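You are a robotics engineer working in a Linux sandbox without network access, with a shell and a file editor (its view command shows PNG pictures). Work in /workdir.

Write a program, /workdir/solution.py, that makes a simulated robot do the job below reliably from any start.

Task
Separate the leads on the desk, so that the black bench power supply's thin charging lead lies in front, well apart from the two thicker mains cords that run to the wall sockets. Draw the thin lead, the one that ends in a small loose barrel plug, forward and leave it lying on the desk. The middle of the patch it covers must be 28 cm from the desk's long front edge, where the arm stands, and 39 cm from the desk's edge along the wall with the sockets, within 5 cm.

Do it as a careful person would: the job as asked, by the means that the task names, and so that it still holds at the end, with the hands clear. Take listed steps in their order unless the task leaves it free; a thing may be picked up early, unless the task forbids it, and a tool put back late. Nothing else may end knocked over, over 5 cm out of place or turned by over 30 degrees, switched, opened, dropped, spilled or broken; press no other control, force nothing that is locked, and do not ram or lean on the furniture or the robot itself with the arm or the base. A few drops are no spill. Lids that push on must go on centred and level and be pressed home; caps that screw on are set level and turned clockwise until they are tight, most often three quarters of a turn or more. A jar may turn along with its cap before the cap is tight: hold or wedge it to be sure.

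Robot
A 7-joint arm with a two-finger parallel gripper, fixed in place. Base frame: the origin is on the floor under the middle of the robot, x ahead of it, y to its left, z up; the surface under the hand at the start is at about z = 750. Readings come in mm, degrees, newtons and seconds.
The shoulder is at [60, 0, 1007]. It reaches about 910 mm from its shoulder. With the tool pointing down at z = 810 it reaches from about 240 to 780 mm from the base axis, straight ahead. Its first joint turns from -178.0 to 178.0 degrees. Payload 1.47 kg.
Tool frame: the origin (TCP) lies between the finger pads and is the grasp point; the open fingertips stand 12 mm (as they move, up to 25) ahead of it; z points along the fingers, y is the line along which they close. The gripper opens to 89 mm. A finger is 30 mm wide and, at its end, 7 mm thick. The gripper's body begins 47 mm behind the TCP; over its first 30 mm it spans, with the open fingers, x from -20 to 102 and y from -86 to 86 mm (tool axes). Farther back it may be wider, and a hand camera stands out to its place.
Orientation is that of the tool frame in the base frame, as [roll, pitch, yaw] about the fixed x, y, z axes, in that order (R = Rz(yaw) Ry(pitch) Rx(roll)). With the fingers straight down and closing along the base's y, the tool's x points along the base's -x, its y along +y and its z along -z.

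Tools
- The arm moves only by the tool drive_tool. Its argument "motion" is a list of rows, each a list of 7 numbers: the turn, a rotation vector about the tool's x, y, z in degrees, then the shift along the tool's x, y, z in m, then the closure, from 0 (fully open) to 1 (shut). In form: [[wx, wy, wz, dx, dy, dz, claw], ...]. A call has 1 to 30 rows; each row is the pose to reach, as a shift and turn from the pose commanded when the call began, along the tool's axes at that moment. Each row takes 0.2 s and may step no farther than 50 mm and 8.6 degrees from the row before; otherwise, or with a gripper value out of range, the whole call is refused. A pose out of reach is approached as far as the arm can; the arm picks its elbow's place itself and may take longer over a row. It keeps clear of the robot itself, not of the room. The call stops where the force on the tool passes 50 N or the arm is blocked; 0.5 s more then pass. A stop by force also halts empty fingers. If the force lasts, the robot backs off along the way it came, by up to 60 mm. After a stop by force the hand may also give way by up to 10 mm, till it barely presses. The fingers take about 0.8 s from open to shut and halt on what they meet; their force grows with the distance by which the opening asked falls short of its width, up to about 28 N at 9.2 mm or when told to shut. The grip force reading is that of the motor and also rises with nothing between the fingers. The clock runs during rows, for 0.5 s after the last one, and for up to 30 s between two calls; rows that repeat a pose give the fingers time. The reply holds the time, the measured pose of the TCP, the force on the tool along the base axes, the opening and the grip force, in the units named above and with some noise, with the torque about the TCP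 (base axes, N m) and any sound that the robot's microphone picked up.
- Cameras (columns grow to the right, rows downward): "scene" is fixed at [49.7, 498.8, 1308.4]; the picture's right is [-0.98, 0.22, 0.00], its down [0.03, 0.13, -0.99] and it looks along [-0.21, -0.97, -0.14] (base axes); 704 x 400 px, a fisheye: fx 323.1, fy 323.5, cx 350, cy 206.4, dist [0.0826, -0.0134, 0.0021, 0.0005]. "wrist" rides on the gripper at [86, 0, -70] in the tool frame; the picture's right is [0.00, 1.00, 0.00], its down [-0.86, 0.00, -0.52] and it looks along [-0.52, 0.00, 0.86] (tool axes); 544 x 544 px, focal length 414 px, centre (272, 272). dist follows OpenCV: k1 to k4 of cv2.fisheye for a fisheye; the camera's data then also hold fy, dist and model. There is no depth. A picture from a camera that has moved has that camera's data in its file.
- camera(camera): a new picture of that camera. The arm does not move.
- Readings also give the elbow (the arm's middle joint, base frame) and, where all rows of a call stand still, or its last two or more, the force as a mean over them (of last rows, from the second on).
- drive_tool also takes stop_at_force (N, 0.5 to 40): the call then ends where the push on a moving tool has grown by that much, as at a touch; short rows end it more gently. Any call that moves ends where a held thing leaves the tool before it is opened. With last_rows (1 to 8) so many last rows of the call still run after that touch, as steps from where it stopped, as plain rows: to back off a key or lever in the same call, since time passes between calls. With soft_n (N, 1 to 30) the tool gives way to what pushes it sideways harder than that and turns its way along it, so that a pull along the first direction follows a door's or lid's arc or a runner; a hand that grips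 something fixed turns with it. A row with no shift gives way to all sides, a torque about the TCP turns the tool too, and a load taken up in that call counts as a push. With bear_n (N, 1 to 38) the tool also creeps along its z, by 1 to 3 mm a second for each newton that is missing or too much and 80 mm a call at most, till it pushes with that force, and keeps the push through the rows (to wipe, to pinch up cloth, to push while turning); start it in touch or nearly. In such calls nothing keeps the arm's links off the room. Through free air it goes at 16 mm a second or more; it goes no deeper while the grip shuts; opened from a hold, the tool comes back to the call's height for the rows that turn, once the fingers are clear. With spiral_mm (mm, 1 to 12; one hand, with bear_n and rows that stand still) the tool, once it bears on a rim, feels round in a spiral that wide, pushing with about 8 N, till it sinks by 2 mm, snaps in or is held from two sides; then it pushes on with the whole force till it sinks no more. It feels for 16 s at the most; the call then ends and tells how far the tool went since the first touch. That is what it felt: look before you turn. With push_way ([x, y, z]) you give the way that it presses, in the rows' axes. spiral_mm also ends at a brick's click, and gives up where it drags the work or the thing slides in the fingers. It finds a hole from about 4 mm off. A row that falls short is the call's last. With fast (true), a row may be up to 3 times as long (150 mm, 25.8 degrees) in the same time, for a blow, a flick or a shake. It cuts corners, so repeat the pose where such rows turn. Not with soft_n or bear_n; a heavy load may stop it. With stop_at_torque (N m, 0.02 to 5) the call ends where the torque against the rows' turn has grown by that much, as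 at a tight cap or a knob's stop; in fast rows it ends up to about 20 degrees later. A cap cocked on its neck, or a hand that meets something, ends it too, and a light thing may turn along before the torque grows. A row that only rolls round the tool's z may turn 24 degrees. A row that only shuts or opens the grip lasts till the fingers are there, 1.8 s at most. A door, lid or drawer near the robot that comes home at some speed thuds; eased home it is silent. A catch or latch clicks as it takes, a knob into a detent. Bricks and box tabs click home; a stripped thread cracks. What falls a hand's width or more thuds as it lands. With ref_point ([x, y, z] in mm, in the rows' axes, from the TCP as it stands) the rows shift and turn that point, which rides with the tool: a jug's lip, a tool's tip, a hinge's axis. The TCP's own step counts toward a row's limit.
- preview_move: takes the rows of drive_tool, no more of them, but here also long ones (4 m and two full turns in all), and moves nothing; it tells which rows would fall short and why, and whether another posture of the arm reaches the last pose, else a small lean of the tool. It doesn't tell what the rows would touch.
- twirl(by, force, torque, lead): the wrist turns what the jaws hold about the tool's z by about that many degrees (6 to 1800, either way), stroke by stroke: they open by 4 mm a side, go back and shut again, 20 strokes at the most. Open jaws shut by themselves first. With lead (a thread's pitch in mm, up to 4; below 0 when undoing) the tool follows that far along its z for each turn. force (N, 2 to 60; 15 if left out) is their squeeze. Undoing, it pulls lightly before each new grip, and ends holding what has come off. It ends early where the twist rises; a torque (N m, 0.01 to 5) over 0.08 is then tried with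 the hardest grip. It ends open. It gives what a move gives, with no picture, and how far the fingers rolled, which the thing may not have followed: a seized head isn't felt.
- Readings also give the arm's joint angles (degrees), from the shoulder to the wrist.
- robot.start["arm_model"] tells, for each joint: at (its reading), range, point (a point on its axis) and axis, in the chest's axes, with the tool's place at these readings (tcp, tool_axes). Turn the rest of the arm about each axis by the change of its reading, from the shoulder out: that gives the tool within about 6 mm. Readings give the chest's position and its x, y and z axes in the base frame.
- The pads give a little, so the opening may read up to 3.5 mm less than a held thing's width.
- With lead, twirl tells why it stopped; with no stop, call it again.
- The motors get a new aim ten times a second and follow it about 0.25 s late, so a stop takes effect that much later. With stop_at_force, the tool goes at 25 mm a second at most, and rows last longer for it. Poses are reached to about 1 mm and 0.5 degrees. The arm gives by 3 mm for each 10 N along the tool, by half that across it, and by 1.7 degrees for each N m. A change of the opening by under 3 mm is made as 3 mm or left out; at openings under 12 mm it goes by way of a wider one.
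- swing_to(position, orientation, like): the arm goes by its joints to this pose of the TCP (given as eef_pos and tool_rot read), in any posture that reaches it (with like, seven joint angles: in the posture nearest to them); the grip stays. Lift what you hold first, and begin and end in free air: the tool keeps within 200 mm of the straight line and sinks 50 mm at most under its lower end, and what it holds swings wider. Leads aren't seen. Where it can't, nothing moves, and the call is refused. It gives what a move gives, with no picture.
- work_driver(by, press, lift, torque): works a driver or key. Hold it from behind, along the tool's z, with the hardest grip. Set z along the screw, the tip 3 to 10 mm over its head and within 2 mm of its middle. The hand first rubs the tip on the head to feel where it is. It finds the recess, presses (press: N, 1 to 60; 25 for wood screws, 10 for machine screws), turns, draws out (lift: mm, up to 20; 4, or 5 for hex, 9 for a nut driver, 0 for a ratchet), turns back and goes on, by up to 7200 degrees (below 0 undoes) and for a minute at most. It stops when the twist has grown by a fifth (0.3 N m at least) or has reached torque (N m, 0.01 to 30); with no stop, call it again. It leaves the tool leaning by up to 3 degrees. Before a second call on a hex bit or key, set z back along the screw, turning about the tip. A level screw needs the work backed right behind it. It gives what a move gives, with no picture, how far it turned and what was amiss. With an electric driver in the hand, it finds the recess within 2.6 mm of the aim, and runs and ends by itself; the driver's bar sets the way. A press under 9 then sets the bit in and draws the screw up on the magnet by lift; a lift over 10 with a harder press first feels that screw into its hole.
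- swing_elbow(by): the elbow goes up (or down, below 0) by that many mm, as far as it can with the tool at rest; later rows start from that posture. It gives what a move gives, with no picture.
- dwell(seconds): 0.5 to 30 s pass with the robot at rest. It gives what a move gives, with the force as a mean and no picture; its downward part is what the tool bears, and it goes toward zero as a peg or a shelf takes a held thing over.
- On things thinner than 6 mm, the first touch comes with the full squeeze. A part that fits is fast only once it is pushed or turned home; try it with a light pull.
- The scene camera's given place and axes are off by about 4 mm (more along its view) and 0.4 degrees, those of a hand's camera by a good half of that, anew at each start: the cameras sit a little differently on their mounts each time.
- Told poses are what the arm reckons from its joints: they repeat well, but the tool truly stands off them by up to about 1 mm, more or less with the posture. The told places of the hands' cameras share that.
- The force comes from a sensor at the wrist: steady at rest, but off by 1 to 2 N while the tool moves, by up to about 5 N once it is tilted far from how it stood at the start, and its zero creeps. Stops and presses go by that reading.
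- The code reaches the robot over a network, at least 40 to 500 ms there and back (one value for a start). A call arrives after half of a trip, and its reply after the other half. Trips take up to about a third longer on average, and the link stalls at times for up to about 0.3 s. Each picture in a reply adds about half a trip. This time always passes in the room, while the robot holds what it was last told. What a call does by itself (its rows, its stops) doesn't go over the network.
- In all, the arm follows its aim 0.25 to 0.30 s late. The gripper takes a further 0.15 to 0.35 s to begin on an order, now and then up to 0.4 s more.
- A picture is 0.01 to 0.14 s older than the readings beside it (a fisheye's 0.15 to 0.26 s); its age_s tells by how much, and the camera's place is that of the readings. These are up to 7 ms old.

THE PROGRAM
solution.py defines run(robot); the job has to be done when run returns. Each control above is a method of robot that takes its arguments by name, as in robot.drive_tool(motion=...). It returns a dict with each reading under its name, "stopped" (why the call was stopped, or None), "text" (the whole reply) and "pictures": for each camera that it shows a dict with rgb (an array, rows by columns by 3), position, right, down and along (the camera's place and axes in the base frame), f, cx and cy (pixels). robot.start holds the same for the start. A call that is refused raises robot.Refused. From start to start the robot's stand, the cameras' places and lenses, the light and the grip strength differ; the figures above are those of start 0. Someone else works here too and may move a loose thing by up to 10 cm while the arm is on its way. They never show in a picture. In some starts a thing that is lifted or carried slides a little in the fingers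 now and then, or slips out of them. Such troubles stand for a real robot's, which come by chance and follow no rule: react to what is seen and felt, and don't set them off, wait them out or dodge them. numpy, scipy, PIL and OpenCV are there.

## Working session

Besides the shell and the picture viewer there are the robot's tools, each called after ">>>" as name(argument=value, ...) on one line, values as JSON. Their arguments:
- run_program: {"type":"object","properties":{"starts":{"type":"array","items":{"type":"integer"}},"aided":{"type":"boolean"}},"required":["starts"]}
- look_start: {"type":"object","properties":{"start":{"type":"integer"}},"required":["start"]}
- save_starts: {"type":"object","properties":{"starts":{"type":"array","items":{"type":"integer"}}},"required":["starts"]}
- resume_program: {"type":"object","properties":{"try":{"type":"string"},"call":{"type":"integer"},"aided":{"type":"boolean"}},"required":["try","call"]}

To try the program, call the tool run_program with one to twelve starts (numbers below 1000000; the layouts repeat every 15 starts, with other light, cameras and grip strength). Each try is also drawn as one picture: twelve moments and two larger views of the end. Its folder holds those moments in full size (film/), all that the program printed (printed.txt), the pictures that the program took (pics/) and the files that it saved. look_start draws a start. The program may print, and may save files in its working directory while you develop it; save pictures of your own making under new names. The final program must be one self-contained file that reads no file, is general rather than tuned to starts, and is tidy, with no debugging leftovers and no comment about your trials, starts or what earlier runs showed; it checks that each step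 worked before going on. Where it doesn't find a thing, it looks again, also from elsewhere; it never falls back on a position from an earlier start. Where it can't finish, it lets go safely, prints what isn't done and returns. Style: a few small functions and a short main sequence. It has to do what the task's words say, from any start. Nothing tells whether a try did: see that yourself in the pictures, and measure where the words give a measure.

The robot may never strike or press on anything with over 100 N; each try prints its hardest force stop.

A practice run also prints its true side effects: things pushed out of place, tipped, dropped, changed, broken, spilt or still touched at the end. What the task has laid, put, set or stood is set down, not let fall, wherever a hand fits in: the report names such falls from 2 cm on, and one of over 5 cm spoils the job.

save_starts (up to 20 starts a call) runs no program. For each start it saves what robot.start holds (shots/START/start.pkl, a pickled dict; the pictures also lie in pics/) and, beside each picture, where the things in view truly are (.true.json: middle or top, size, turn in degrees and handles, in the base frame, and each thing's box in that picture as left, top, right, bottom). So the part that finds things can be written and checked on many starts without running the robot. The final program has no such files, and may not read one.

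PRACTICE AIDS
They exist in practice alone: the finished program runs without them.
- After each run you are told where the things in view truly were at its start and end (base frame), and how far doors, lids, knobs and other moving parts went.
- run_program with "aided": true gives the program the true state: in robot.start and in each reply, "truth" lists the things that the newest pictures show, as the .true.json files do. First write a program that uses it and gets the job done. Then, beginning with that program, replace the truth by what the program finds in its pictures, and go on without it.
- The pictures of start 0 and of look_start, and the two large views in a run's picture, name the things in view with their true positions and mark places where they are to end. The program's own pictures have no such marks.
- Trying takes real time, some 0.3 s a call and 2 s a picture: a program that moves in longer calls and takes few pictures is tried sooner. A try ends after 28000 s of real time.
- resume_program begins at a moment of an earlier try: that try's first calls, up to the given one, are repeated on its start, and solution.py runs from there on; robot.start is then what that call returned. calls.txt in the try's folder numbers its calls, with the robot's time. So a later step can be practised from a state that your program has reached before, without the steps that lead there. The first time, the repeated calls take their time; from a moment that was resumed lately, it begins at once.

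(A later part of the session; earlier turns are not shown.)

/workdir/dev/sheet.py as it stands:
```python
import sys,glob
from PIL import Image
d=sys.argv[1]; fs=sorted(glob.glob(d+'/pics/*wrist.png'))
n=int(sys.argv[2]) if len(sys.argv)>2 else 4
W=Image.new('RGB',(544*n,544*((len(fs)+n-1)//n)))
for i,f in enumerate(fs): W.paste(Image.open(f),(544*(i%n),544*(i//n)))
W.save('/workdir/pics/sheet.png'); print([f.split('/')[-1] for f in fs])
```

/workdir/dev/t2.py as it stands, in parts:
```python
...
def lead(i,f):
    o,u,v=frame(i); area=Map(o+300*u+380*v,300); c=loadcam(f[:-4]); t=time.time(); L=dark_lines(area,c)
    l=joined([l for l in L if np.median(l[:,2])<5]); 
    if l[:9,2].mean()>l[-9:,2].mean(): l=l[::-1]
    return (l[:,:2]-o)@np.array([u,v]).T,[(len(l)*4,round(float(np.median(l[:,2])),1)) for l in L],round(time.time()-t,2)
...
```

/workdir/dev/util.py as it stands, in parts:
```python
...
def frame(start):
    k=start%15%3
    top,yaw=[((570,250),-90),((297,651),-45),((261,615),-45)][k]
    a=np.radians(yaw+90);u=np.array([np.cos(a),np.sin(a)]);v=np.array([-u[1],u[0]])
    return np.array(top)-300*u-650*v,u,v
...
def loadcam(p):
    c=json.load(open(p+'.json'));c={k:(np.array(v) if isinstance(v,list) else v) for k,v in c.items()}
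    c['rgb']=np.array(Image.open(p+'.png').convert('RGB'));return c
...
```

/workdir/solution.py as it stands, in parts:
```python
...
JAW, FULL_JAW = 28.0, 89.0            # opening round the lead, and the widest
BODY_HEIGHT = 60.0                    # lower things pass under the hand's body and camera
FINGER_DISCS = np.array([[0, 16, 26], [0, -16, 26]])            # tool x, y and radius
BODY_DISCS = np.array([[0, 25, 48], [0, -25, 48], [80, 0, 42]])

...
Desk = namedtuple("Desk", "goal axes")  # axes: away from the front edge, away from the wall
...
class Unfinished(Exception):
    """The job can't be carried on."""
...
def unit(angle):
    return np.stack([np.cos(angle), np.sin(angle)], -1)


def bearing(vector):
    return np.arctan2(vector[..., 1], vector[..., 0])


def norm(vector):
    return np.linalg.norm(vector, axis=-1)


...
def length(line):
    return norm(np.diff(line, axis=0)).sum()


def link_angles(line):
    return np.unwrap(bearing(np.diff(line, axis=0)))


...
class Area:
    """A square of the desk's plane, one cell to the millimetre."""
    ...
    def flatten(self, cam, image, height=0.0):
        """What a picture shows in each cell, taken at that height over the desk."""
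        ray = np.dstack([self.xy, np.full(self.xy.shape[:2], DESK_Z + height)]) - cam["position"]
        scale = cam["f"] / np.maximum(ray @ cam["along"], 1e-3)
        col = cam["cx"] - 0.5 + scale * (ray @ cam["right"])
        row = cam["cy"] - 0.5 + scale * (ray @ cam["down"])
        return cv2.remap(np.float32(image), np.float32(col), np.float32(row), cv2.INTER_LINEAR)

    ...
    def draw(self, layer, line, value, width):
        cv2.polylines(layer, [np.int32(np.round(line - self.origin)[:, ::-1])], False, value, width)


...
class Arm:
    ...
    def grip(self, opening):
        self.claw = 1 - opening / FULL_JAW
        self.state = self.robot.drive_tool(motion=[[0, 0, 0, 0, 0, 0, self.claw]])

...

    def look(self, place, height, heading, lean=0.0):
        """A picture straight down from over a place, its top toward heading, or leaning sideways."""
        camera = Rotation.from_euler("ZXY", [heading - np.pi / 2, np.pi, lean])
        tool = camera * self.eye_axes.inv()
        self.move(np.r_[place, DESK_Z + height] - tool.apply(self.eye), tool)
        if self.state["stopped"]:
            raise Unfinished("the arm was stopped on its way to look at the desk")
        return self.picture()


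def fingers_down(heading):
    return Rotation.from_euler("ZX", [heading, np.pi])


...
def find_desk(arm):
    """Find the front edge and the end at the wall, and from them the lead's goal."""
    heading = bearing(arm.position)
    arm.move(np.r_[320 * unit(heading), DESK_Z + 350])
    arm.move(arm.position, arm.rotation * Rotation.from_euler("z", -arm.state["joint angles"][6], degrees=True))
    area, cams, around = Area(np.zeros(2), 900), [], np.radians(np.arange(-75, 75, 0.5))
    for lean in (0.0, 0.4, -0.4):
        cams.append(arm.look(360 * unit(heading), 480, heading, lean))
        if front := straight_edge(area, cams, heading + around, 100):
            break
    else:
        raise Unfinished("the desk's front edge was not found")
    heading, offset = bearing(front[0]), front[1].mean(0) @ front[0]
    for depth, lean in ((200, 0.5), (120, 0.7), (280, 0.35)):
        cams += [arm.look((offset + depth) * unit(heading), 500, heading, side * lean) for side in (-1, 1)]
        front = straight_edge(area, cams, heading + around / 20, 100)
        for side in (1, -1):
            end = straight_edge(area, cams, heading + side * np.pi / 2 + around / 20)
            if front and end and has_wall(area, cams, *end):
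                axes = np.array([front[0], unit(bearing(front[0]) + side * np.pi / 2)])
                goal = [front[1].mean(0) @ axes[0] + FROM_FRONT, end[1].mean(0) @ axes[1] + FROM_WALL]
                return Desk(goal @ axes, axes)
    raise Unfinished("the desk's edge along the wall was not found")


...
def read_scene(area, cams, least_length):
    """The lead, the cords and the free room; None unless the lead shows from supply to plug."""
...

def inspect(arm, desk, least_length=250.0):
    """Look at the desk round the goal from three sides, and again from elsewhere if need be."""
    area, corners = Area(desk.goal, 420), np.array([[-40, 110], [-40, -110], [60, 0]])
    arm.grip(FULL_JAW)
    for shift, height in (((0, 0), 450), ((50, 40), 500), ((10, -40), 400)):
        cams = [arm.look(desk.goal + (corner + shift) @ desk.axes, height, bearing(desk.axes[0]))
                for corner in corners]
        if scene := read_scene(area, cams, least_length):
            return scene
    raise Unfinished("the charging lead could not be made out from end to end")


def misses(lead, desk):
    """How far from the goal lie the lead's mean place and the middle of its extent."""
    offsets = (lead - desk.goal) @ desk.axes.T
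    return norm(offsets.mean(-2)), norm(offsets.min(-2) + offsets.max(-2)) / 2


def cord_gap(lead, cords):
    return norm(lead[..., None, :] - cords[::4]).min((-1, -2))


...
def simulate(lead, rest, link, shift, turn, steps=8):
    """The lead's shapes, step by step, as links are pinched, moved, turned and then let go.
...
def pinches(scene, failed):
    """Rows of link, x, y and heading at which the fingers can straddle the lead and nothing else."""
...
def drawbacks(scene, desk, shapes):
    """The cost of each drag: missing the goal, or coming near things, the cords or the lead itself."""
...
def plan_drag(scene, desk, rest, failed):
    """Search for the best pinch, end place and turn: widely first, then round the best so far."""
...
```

View /workdir/pics/o.png

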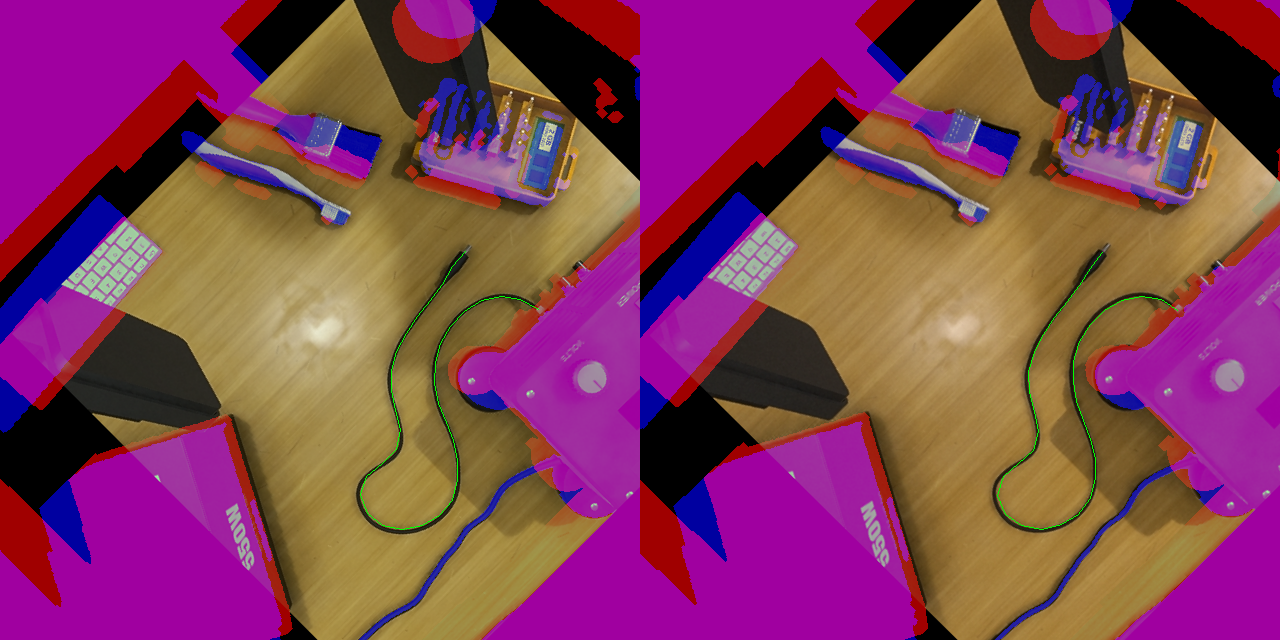

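```bash
cd /workdir && python3 - <<'E'
s=open('solution.py').read()
s=s.replace("BODY_HEIGHT = 60.0 ","BODY_HEIGHT = 70.0 ")
s=s.replace("BODY_DISCS = np.array([[0, 25, 48], [0, -25, 48], [80, 0, 42]])","BODY_DISCS = np.array([[0, 45, 28], [0, -45, 28], [15, 0, 40], [75, 0, 40]])")
open('solution.py','w').write(s)
E
cd dev && python3 t6.py | awk '$1>=19' && python3 t5.py
```

```text
19 uv [420. 255.] r 755 own 5.3 other 92 | h 163 61 61 85 27 59 56 | h -17 61 61 27 85 61 22
20 uv [407. 268.] r 740 own 5.2 other 69 | h 122 66 70 79 42 75 29 | h -58 70 66 42 79 57 20
21 uv [404. 287.] r 735 own 3.8 other 61 | h 90 66 92 78 76 61 2 | h -90 92 66 76 78 67 12
22 uv [405. 307.] r 735 own 5.0 other 73 | h 93 62 74 78 72 41 -19 | h -87 74 62 72 78 71 33
23 uv [399. 325.] r 728 own 4.4 other 48 | h 127 45 66 32 80 25 -5 | h -53 66 45 80 32 50 70
24 uv [385. 339.] r 713 own 2.9 other 43 | h 149 29 60 -1 79 19 28 | h -31 60 29 79 -1 32 66
25 uv [368. 349.] r 696 own 2.1 other 43 | h 150 26 58 -13 76 18 40 | h -30 58 26 76 -13 22 57
26 uv [352. 362.] r 680 own 2.5 other 44 | h 135 25 57 -16 73 15 39 | h -45 57 25 73 -16 20 54
27 uv [340. 378.] r 669 own 2.1 other 40 | h 117 24 56 -18 70 12 34 | h -63 56 24 70 -18 17 53
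28 uv [333. 396.] r 662 own 1.4 other 36 | h 104 22 54 -22 68 11 36 | h -76 54 22 68 -22 13 47
29 uv [328. 416.] r 658 own 1.0 other 33 | h 95 23 55 -22 58 13 20 | h -85 55 23 58 -22 11 39
30 uv [325. 436.] r 657 own 0.3 other 32 | h 91 26 57 -16 53 19 2 | h -89 57 26 53 -16 11 28
31 uv [322. 456.] r 657 own 0.8 other 32 | h 90 33 63 -1 50 29 -17 | h -90 63 33 50 -1 15 17
32 uv [318. 475.] r 657 own 1.2 other 35 | h 94 46 61 3 35 20 -38 | h -86 61 46 35 3 23 5
19 uv [419. 252.] r 704 own 5.1 other 92 | h 167 60 61 84 28 59 52 | h -13 61 60 28 84 62 23
20 uv [405. 265.] r 689 own 5.1 other 72 | h 126 66 68 79 39 73 33 | h -54 68 66 39 79 56 23
21 uv [402. 283.] r 683 own 4.2 other 62 | h 92 66 89 78 73 62 3 | h -88 89 66 73 78 65 11
22 uv [403. 304.] r 682 own 4.7 other 74 | h 91 63 74 77 72 42 -17 | h -89 74 63 72 77 72 29
23 uv [399. 322.] r 676 own 4.3 other 52 | h 124 46 66 38 78 26 -10 | h -56 66 46 78 38 52 73
24 uv [385. 336.] r 663 own 3.1 other 43 | h 147 29 60 1 78 19 24 | h -33 60 29 78 1 33 65
25 uv [368. 347.] r 645 own 1.9 other 43 | h 150 25 57 -13 75 18 39 | h -30 57 25 75 -13 22 57
26 uv [352. 359.] r 629 own 2.6 other 44 | h 137 24 56 -16 73 16 39 | h -43 56 24 73 -16 19 53
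27 uv [340. 375.] r 617 own 2.2 other 41 | h 118 23 54 -18 69 11 34 | h -62 54 23 69 -18 17 52
28 uv [332. 393.] r 610 own 1.4 other 37 | h 105 21 53 -22 67 10 36 | h -75 53 21 67 -22 13 47
29 uv [327. 413.] r 606 own 1.1 other 33 | h 95 20 52 -23 55 12 22 | h -85 52 20 55 -23 11 40
30 uv [323. 433.] r 605 own 0.3 other 32 | h 90 23 55 -18 49 17 4 | h -90 55 23 49 -18 10 29
31 uv [321. 453.] r 605 own 0.5 other 32 | h 89 29 59 -3 47 27 -14 | h -91 59 29 47 -3 14 17
32 uv [317. 472.] r 605 own 0.6 other 34 | h 91 42 63 1 35 22 -35 | h -89 63 42 35 1 22 7
0 first -0.11 -16.9 n550 | front -0.02 -17.4 n901 | side1 -33.2 n445 wall 1.93 floor 0.78 2.1
    [12, 16, 18, 19, 20, 21, 22, 23, 24] 23.0 [155. 286.] 55.0 (np.float64(6.06775305212268), np.float64(14.495657999069333)) [17.53716573] 0.6 2.5
1 first 0.35 -18.6 n504 | front 0.17 -19.3 n728 | side1 -35.1 n234 wall 2.10 floor 0.72 1.7Traceback (most recent call last):
  File "/workdir/dev/t5.py", line 23, in <module>
    d=S.plan_drag(sc,desk,S.link_angles(sc.lead),[]); g=S.pinches(sc,[])
  File "/workdir/solution.py", line 409, in plan_drag
    raise Unfinished("there is no room to pinch the lead")
solution.Unfinished: there is no room to pinch the lead
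```

View /workdir/pics/o.png

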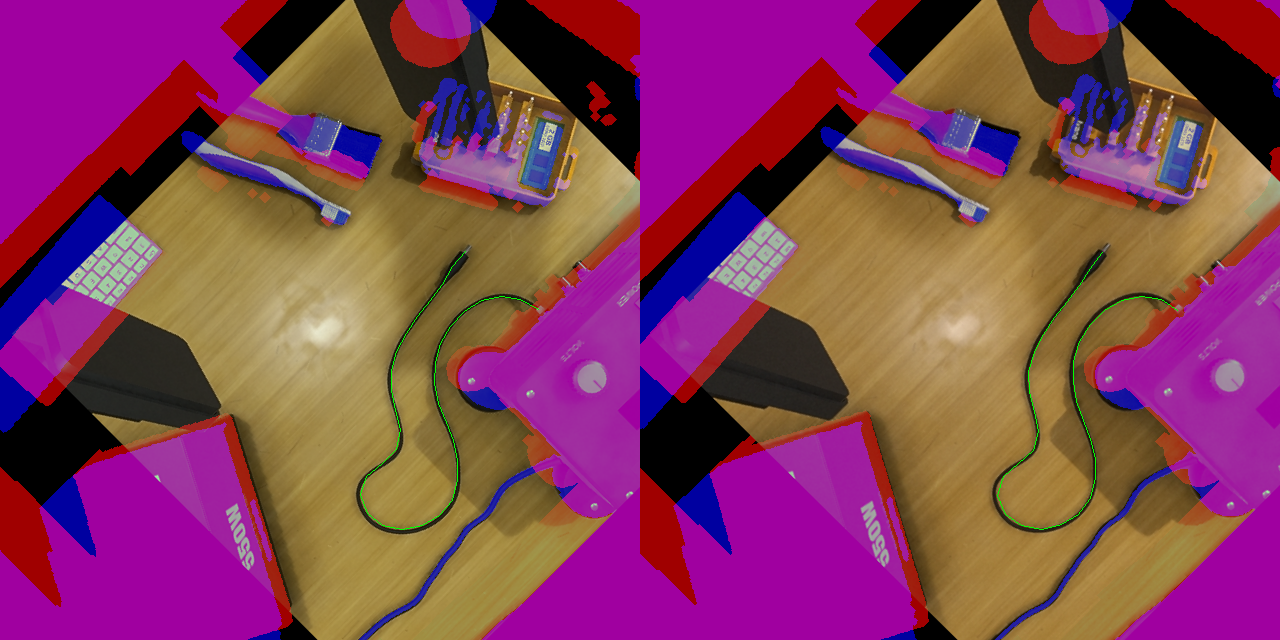

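```bash
cd /workdir && python3 - <<'E'
s=open('solution.py').read()
old=s[s.index("    def look(self, place"):s.index("        tool = camera * self.eye_axes.inv()")]
new='''    def look(self, place, height, heading, aside=0.0):
        """A picture from over a place, its top toward heading, aimed that far to the left on the desk."""
        camera = Rotation.from_euler("ZXY", [heading - np.pi / 2, np.pi, -np.arctan(aside / height)])
'''
s=s.replace(old,new)
s=s.replace('''    for lean in (0.0, 0.4, -0.4):
        cams.append(arm.look(360 * unit(heading), 480, heading, lean))''','''    for aside in (0, 200, -200):
        cams.append(arm.look(360 * unit(heading), 480, heading, aside))''')
s=s.replace('''    for depth, lean in ((200, 0.5), (120, 0.7), (280, 0.35)):
        cams += [arm.look((offset + depth) * unit(heading), 500, heading, side * lean) for side in (-1, 1)]''','''    for depth, aside in ((200, 270), (120, 420), (280, 180)):
        cams += [arm.look((offset + depth) * unit(heading), 500, heading, side * aside) for side in (-1, 1)]''')
old=s[s.index("def inspect("):s.index("def misses(")]
new='''def inspect(arm, desk, least_length=250.0):
    """Look at the desk round the goal from four sides, and again from elsewhere if need be."""
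    area, heading = Area(desk.goal, 420), bearing(desk.axes[0])
    arm.grip(FULL_JAW)
    for shift, height in ((0, 450), (-40, 500), (20, 400)):
        cams = [arm.look(desk.goal + (ahead + shift) * unit(heading) + left * unit(heading + np.pi / 2),
                         height, heading, -0.5 * left)
                for ahead, left in ((-40, -110), (100, -130), (120, 220), (-40, 110))]
        if scene := read_scene(area, cams, least_length):
            return scene
    raise Unfinished("the charging lead could not be made out from end to end")


'''
s=s.replace(old,new)
open('solution.py','w').write(s)
import numpy as np
from scipy.spatial.transform import Rotation
print(Rotation.from_euler("ZXY",[0-np.pi/2,np.pi,-np.arctan(.5)]).as_matrix().T.round(2))
import solution as S
print(S.fingers_down(np.pi).as_euler('xyz',degrees=True))
E
```

```text
[[ 0.   -0.89 -0.45]
 [-1.   -0.    0.  ]
 [-0.    0.45 -0.89]]
[180.   0. 180.]
```

```bash
cd /workdir && sed -i 's/((-40, -110), (100, -130), (120, 220), (-40, 110))/((-40, -110), (110, -200), (110, 200), (-40, 110))/' solution.py && grep -n "110, -200" solution.py
```

```text
309:                for ahead, left in ((-40, -110), (110, -200), (110, 200), (-40, 110))]
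```

View /workdir/runs/007_start1/film.png

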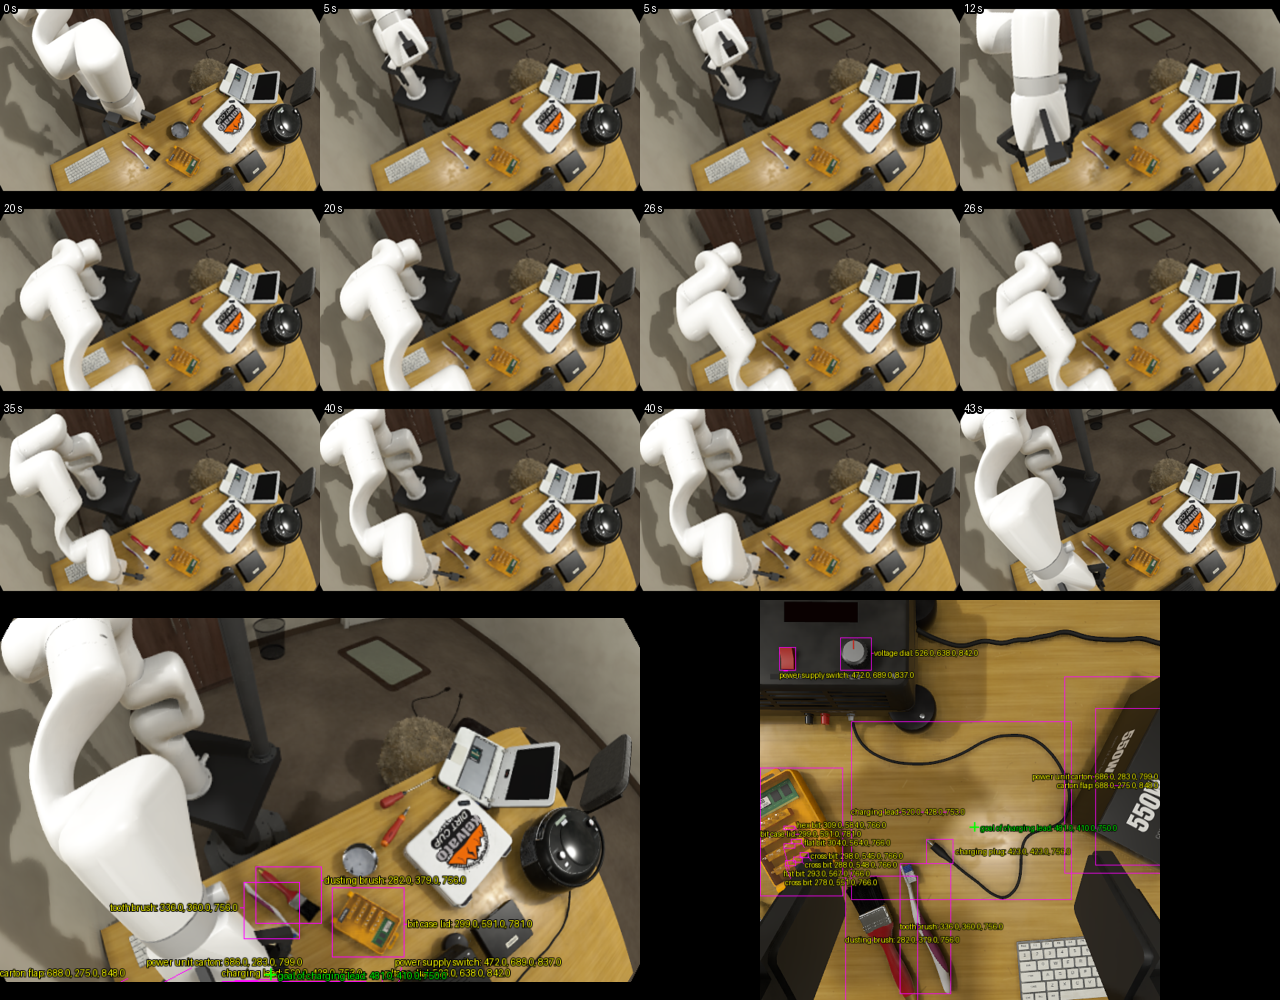

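>>> run_program(starts=[0,1,2])

```text
start 0: the program ran to its end; ended at 70 s after 37 calls; force stops 0; side effects: none; picture: runs/008_start0/film.png
truly, at the start (base frame, mm): charging lead middle [665.0, -31.0, 753.0]; repair desk top [570.0, 250.0, 750.0], turned -90.0 degrees; bit case lid middle [529.0, 206.0, 781.0], turned to -0.0 degrees (shut 0.0, open 125.0); flat bit middle [494.0, 221.0, 766.0], turned -62.0 degrees; cross bit middle [476.0, 211.0, 766.0], turned -62.0 degrees; hex bit middle [512.0, 231.0, 766.0], turned -62.0 degrees; flat bit middle [499.0, 212.0, 766.0], turned -62.0 degrees; cross bit middle [481.0, 202.0, 766.0], turned -62.0 degrees; hex bit middle [517.0, 221.0, 766.0], turned -62.0 degrees; flat bit middle [504.0, 202.0, 766.0], turned -62.0 degrees; cross bit middle [486.0, 193.0, 766.0], turned -62.0 degrees; star bit middle [530.0, 240.0, 766.0], turned -62.0 degrees; hex bit middle [522.0, 212.0, 766.0], turned -62.0 degrees; flat bit middle [509.0, 193.0, 766.0], turned -62.0 degrees; star bit middle [535.0, 231.0, 766.0], turned -62.0 degrees; cross bit middle [491.0, 183.0, 766.0], turned -62.0 degrees
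truly, at the end (base frame, mm): charging lead middle [531.0, -57.0, 753.0]; repair desk top [570.0, 250.0, 750.0], turned -90.0 degrees; dusting brush middle [368.0, 69.0, 756.0], turned 23.0 degrees; charging plug middle [503.0, 0.0, 756.0], turned -61.0 degrees; toothbrush middle [392.0, 17.0, 756.0], turned 21.0 degrees; bit case lid middle [529.0, 206.0, 781.0], turned to -0.0 degrees (shut 0.0, open 125.0); cross bit middle [496.0, 174.0, 766.0], turned -62.0 degrees; cross bit middle [491.0, 183.0, 766.0], turned -62.0 degrees; cross bit middle [486.0, 193.0, 766.0], turned -62.0 degrees; flat bit middle [514.0, 184.0, 766.0], turned -62.0 degrees; flat bit middle [509.0, 193.0, 766.0], turned -62.0 degrees; cross bit middle [481.0, 202.0, 766.0], turned -62.0 degrees; flat bit middle [504.0, 202.0, 766.0], turned -62.0 degrees; voltage dial middle [723.0, 78.0, 842.0], turned to 0.0 degrees (shut 0.0, open 240.0); cross bit middle [476.0, 211.0, 766.0], turned -62.0 degrees; hex bit middle [532.0, 194.0, 766.0], turned -62.0 degrees
truly, parts that move: bit case lid turns from 0 (shut) to 125 (open) degrees: -0 at the start, -0 to -0 on the way, -0 at the end; carton flap turns from 0 (shut) to 120 (open) degrees: -0 at the start, -0 to -0 on the way, -0 at the end; voltage dial turns from 0 (shut) to 240 (open) degrees: 0 at the start, 0 to 0 on the way, 0 at the end; power supply switch turns from -12 (shut) to 12 (open) degrees: -12 at the start, -12 to -12 on the way, -12 at the end; top drawer unit drawer slides from 0 (shut) to 385 (open) mm: 0 at the start, 0 to 0 on the way, 0 at the end
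Done: the lead's middle lies 285 mm from the front edge and 388 mm from the edge at the wall; the lead is 149 mm from the mains cords.

start 1: the program ran to its end; ended at 29 s after 17 calls; force stops 0; side effects: none; picture: runs/008_start1/film.png
truly, at the start (base frame, mm): charging lead middle [562.0, 519.0, 753.0]; repair desk top [297.0, 651.0, 750.0], turned -45.0 degrees; dusting brush middle [282.0, 379.0, 756.0], turned 68.0 degrees; toothbrush middle [336.0, 360.0, 756.0], turned 66.0 degrees; cross bit middle [288.0, 548.0, 766.0], turned -16.0 degrees; cross bit middle [278.0, 551.0, 766.0], turned -16.0 degrees; cross bit middle [267.0, 554.0, 766.0], turned -16.0 degrees; rubber pad middle [190.0, 524.0, 753.0], turned 40.0 degrees; case screw middle [181.0, 522.0, 753.0], turned -75.0 degrees; cross bit middle [257.0, 557.0, 766.0], turned -16.0 degrees; screw tin middle [162.0, 536.0, 764.0], turned -45.0 degrees; flat bit middle [304.0, 564.0, 766.0], turned -16.0 degrees; flat bit middle [293.0, 567.0, 766.0], turned -16.0 degrees; bit case lid middle [299.0, 591.0, 781.0], turned to -0.0 degrees (shut 0.0, open 125.0); flat bit middle [283.0, 570.0, 766.0], turned -16.0 degrees; flat bit middle [273.0, 573.0, 766.0], turned -16.0 degrees
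truly, at the end (base frame, mm): charging lead middle [562.0, 519.0, 753.0]; repair desk top [297.0, 651.0, 750.0], turned -45.0 degrees; dusting brush middle [282.0, 379.0, 756.0], turned 68.0 degrees; toothbrush middle [336.0, 360.0, 756.0], turned 66.0 degrees; bit case lid middle [299.0, 591.0, 781.0], turned to -0.0 degrees (shut 0.0, open 125.0); flat bit middle [293.0, 567.0, 766.0], turned -16.0 degrees; cross bit middle [267.0, 554.0, 766.0], turned -16.0 degrees; charging plug middle [421.0, 549.0, 756.0], turned 53.0 degrees; flat bit middle [283.0, 570.0, 766.0], turned -16.0 degrees; voltage dial middle [526.0, 638.0, 842.0], turned to 0.0 degrees (shut 0.0, open 240.0); star bit middle [315.0, 604.0, 766.0], turned -16.0 degrees; hex bit middle [279.0, 593.0, 766.0], turned -16.0 degrees; bit case middle [305.0, 595.0, 760.0], turned -16.0 degrees; star bit middle [305.0, 607.0, 766.0], turned -16.0 degrees; hex bit middle [269.0, 596.0, 766.0], turned -16.0 degrees; star bit middle [295.0, 610.0, 766.0], turned -16.0 degrees
truly, parts that move: bit case lid turns from 0 (shut) to 125 (open) degrees: -0 at the start, -0 to -0 on the way, -0 at the end; carton flap turns from 0 (shut) to 120 (open) degrees: -0 at the start, -0 to -0 on the way, -0 at the end; voltage dial turns from 0 (shut) to 240 (open) degrees: 0 at the start, 0 to 0 on the way, 0 at the end; power supply switch turns from -12 (shut) to 12 (open) degrees: -12 at the start, -12 to -12 on the way, -12 at the end
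Not done: the lead is not known to lie in its place, as there is no room to pinch the lead.

start 2: the program ran to its end; ended at 273 s after 137 calls; force stops 0; side effects: none; picture: runs/008_start2/film.png
truly, at the start (base frame, mm): charging lead middle [527.0, 484.0, 753.0]; repair desk top [261.0, 615.0, 750.0], turned -45.0 degrees; toothbrush middle [300.0, 325.0, 756.0], turned 66.0 degrees; dusting brush middle [246.0, 344.0, 756.0], turned 68.0 degrees; cross bit middle [262.0, 509.0, 766.0], turned -16.0 degrees; cross bit middle [252.0, 512.0, 766.0], turned -16.0 degrees; charging plug middle [386.0, 514.0, 756.0], turned 53.0 degrees; cross bit middle [242.0, 515.0, 766.0], turned -16.0 degrees; flat bit middle [268.0, 529.0, 766.0], turned -16.0 degrees; bit case lid middle [264.0, 555.0, 781.0], turned to -0.0 degrees (shut 0.0, open 125.0); cross bit middle [232.0, 518.0, 766.0], turned -16.0 degrees; flat bit middle [258.0, 532.0, 766.0], turned -16.0 degrees; flat bit middle [248.0, 535.0, 766.0], turned -16.0 degrees; hex bit middle [274.0, 549.0, 766.0], turned -16.0 degrees; flat bit middle [238.0, 538.0, 766.0], turned -16.0 degrees; bit case middle [270.0, 560.0, 760.0], turned -16.0 degrees
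truly, at the end (base frame, mm): charging lead middle [432.0, 359.0, 753.0]; repair desk top [261.0, 615.0, 750.0], turned -45.0 degrees; dusting brush middle [246.0, 344.0, 756.0], turned 68.0 degrees; toothbrush middle [300.0, 325.0, 756.0], turned 66.0 degrees; charging plug middle [379.0, 362.0, 756.0], turned -21.0 degrees; bit case lid middle [264.0, 555.0, 781.0], turned to -0.0 degrees (shut 0.0, open 125.0); flat bit middle [268.0, 529.0, 766.0], turned -16.0 degrees; flat bit middle [248.0, 535.0, 766.0], turned -16.0 degrees; hex bit middle [264.0, 552.0, 766.0], turned -16.0 degrees; voltage dial middle [491.0, 602.0, 842.0], turned to 0.0 degrees (shut 0.0, open 240.0); hex bit middle [254.0, 555.0, 766.0], turned -16.0 degrees; star bit middle [280.0, 568.0, 766.0], turned -16.0 degrees; hex bit middle [244.0, 557.0, 766.0], turned -16.0 degrees; bit case middle [270.0, 560.0, 760.0], turned -16.0 degrees; star bit middle [270.0, 571.0, 766.0], turned -16.0 degrees; hex bit middle [234.0, 560.0, 766.0], turned -16.0 degrees
truly, parts that move: bit case lid turns from 0 (shut) to 125 (open) degrees: -0 at the start, -0 to -0 on the way, -0 at the end; carton flap turns from 0 (shut) to 120 (open) degrees: -0 at the start, -0 to -0 on the way, -0 at the end; voltage dial turns from 0 (shut) to 240 (open) degrees: 0 at the start, 0 to 0 on the way, 0 at the end; power supply switch turns from -12 (shut) to 12 (open) degrees: -12 at the start, -12 to -12 on the way, -12 at the end
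Done: the lead's middle lies 268 mm from the front edge and 394 mm from the edge at the wall; the lead is 144 mm from the mains cords.
```

```bash
cd /workdir && python3 dev/sheet.py runs/008_start2 7 && cut -c1-200 runs/008_start2/calls.txt | head -70
```

```text
['000_wrist.png', '005_wrist.png', '007_wrist.png', '010_wrist.png', '014_wrist.png', '016_wrist.png', '019_wrist.png', '021_wrist.png', '024_wrist.png', '039_wrist.png', '042_wrist.png', '044_wrist.png', '047_wrist.png', '050_wrist.png', '065_wrist.png', '067_wrist.png', '070_wrist.png', '072_wrist.png', '075_wrist.png', '090_wrist.png', '092_wrist.png', '094_wrist.png', '097_wrist.png', '099_wrist.png', '114_wrist.png', '116_wrist.png', '118_wrist.png', '120_wrist.png', '123_wrist.png', '137_wrist.png', '139_wrist.png', '141_wrist.png', '143_wrist.png', '146_wrist.png', '159_wrist.png', '162_wrist.png', '164_wrist.png', '166_wrist.png']
1 2.0 s drive_tool
2 6.3 s drive_tool
3 8.2 s drive_tool
4 8.4 s camera
5 10.7 s drive_tool
6 10.9 s camera
7 13.6 s drive_tool
8 13.8 s camera
9 16.6 s drive_tool
10 18.7 s drive_tool
11 18.9 s camera
12 21.6 s drive_tool
13 21.8 s camera
14 25.6 s drive_tool
15 25.8 s camera
16 28.4 s drive_tool
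17 28.6 s camera
18 35.5 s drive_tool
19 35.7 s camera
20 38.8 s drive_tool
21 44.2 s drive_tool
22 46.3 s drive_tool
23 47.6 s drive_tool
24 48.8 s drive_tool
25 59.7 s drive_tool
26 61.1 s drive_tool
27 62.7 s drive_tool
28 65.2 s drive_tool
29 67.0 s drive_tool
30 68.9 s drive_tool
31 69.2 s camera
32 71.8 s drive_tool
33 72.1 s camera
34 75.9 s drive_tool
35 76.1 s camera
36 78.7 s drive_tool
37 78.9 s camera
38 85.0 s drive_tool
39 85.2 s camera
40 87.1 s drive_tool
41 92.5 s drive_tool
42 94.6 s drive_tool
43 96.3 s drive_tool
44 97.4 s drive_tool
45 98.8 s drive_tool
46 99.9 s drive_tool
47 101.2 s drive_tool
48 103.8 s drive_tool
49 105.6 s drive_tool
50 107.9 s drive_tool
51 108.1 s camera
52 110.7 s drive_tool
53 110.9 s camera
54 114.8 s drive_tool
55 115.0 s camera
56 117.0 s drive_tool
57 117.2 s camera
58 123.2 s drive_tool
59 123.4 s camera
60 125.4 s drive_tool
61 130.8 s drive_tool
62 132.7 s drive_tool
63 134.3 s drive_tool
64 135.4 s drive_tool
65 136.5 s drive_tool
66 137.7 s drive_tool
67 139.2 s drive_tool
68 141.8 s drive_tool
69 143.7 s drive_tool
70 146.7 s drive_tool
```

View /workdir/pics/sheet.png

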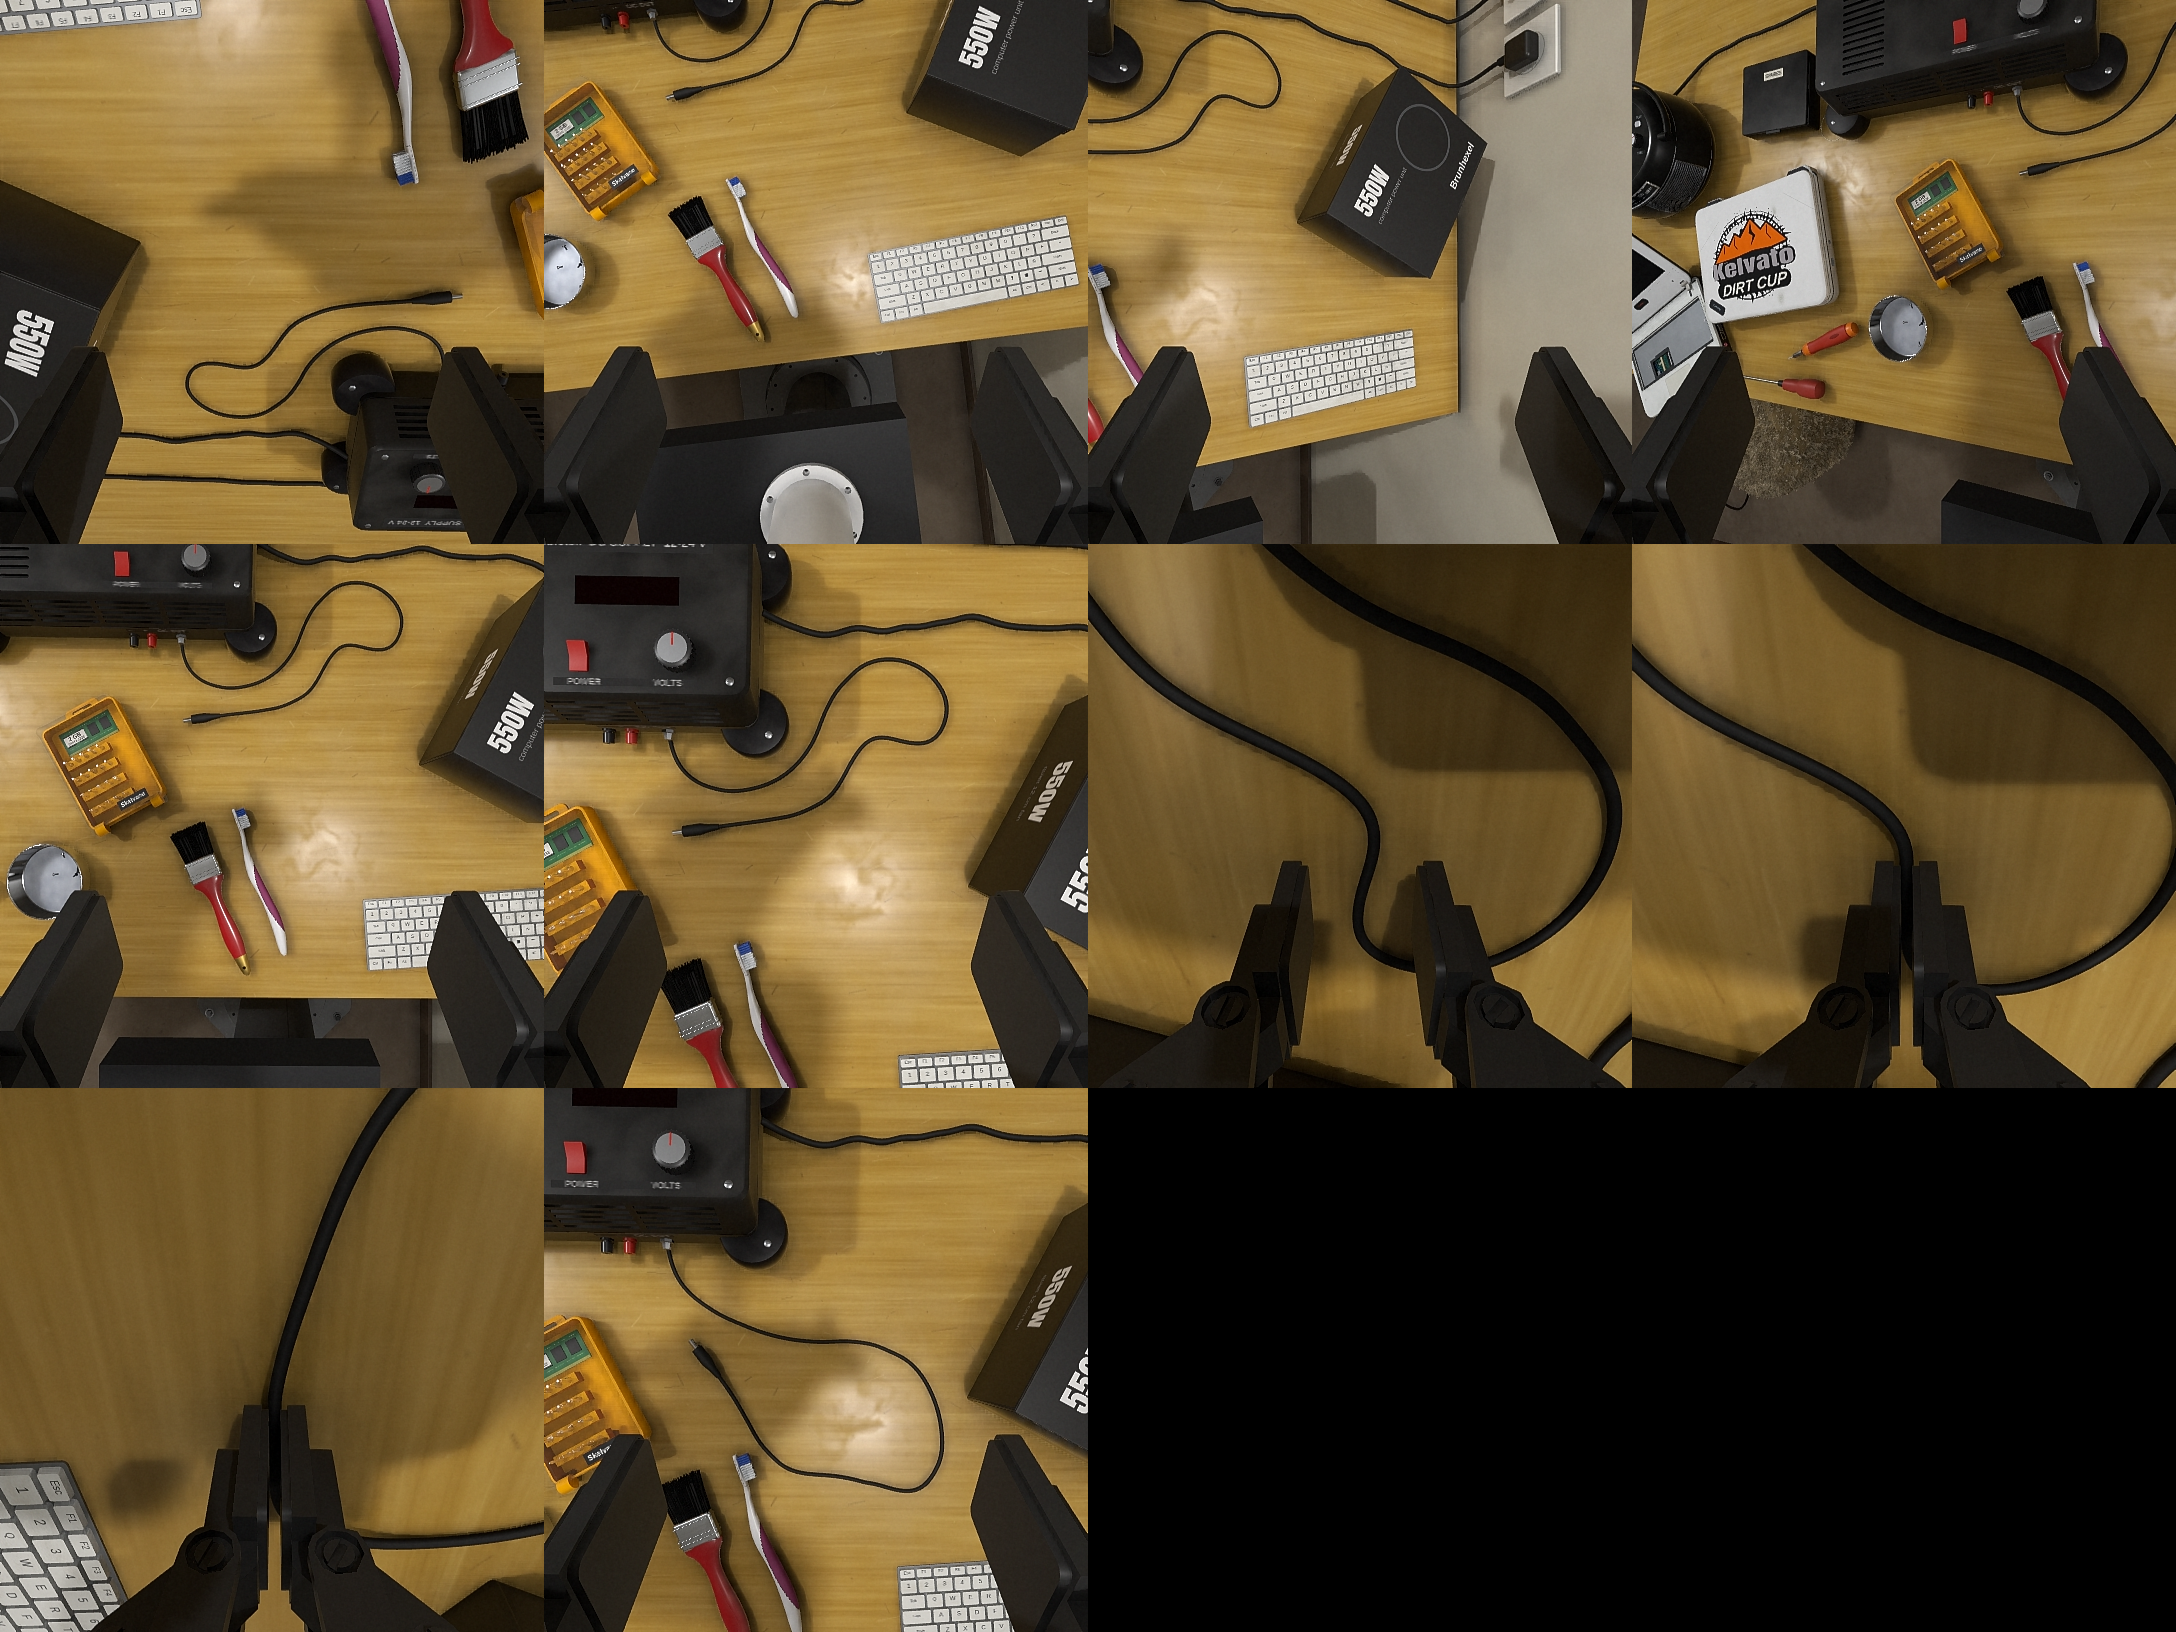

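```bash
cd /workdir/dev && cat > t7.py <<'E'
import sys; sys.path.insert(0,'/workdir')
import util, glob, time, numpy as np, cv2
from util import loadcam, frame
from PIL import Image
import solution as S
def groups(run):
    cams=[loadcam(f[:-4]) for f in sorted(glob.glob(f'../runs/{run}/pics/*wrist.png'))][4:]
    cams=[c for c in cams if c['position'][2]>1100]
    return [cams[k:k+4] for k in range(0,len(cams),4)]
def show(sc,cam):
    area=sc.area
    im=area.flatten(cam,cam['rgb']).astype(np.uint8); im[sc.low_room<0,2]=160; im[sc.high_room<0,0]=160
    area.draw(im,sc.lead,(0,255,0),1); return im
if __name__=='__main__':
    tiles=[]
    for run in sys.argv[1:]:
        i=int(run.split('start')[1]); o,u,v=frame(i)
        desk=S.Desk(o+260*u+354*v,np.array([u,v])); area=S.Area(desk.goal,420); rest=None
        for n,cams in enumerate(groups(run)):
            sc=S.read_scene(area,cams,250)
            if sc is None: print(run,n,'none'); continue
            if rest is None: rest=S.link_angles(sc.lead)
            off=(sc.lead-desk.goal)@desk.axes.T
            s=f"{run} {n} len {S.length(sc.lead):.0f} mean {off.mean(0).round()} ext {((off.min(0)+off.max(0))/2).round()} gap {S.cord_gap(sc.lead,sc.cords):.0f}"
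            im=show(sc,cams[0])
            try:
                d=S.plan_drag(sc,desk,rest,[]); g=S.pinches(sc,[]); k=g[S.norm(g[:,1:3]-d.start).argmin(),0]
                sh=S.simulate(sc.lead,rest,np.array([int(k)]),(d.end-d.start)[None],np.array([d.turn]))
                s+=f" links {sorted(set(g[:,0].astype(int).tolist()))} {k:.0f} {((d.start-o)@desk.axes.T).round()}->{((d.end-o)@desk.axes.T).round()} turn {np.degrees(d.turn):.0f} miss {np.round(S.misses(np.vstack([sc.lead[:1],sh[-1,0]]),desk))} cost {S.drawbacks(sc,desk,sh)[0]:.0f}"
                area.draw(im,sh[-1,0],(255,0,0),2); area.draw(im,np.array([d.start,d.end]),(255,255,255),1)
            except S.Unfinished as e: s+=' '+str(e)
            print(s); tiles.append(im[120:720,120:720])
    tiles=tiles[:6]; tiles+=[tiles[0]*0]*(-len(tiles)%3)
    Image.fromarray(np.vstack([np.hstack(tiles[k:k+3]) for k in range(0,len(tiles),3)])).save('../pics/o.png')
E
python3 t7.py 008_start1 008_start0 008_start2
```

```text
008_start1 0 len 706 mean [134.  30.] ext [138.  41.] gap 29 there is no room to pinch the lead
008_start0 0 len 699 mean [133.  29.] ext [137.  41.] gap 30 links [13, 17, 18, 19, 20, 22, 23, 24, 25, 26, 27] 24 [394. 329.]->[144. 295.] turn 58 miss [ 3. 30.] cost 35
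008_start0 1 len 677 mean [ 3. -7.] ext [ 8. 19.] gap 149 links [7, 8, 9, 10, 11, 12, 13, 14, 27, 28] 27 [138. 335.]->[125. 346.] turn -10 miss [ 9. 17.] cost 22
008_start2 0 len 711 mean [129.  30.] ext [134.  30.] gap 30 links [20, 21, 22, 23, 24, 25, 30] 24 [387. 334.]->[138. 289.] turn 47 miss [ 6. 19.] cost 28
008_start2 1 len 705 mean [ 3. -1.] ext [ 6. 33.] gap 1 links [8, 9, 10, 11, 12, 13, 14, 15, 27, 28] 27 [120. 326.]->[117. 327.] turn -19 miss [17. 41.] cost 79
008_start2 2 len 709 mean [-9. -1.] ext [-1. 31.] gap 2 links [8, 9, 10, 11, 12, 13, 14, 15, 27, 28, 29] 27 [111. 326.]->[117. 318.] turn -0 miss [15. 40.] cost 78
008_start2 3 len 709 mean [-11.  -3.] ext [-2. 30.] gap 1 links [8, 9, 10, 11, 12, 13, 14, 27, 28, 29] 27 [106. 318.]->[120. 319.] turn -17 miss [15. 40.] cost 76
008_start2 4 len 685 mean [-18.  -7.] ext [-9. 21.] gap 0 links [7, 8, 9, 10, 11, 12, 13, 14, 28, 29] 28 [126. 343.]->[129. 336.] turn -10 miss [10. 29.] cost 67
008_start2 5 len 748 mean [-8. 10.] ext [-7. 51.] gap 1 links [9, 10, 11, 12, 13, 14, 15, 27, 29, 30] 12 [312. 344.]->[323. 355.] turn -31 miss [50. 70.] cost 210
008_start2 6 len 709 mean [-17.   3.] ext [-7. 35.] gap 150 links [8, 9, 10, 11, 12, 13, 14, 15, 29] 29 [125. 350.]->[123. 340.] turn -5 miss [13. 39.] cost 30
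```

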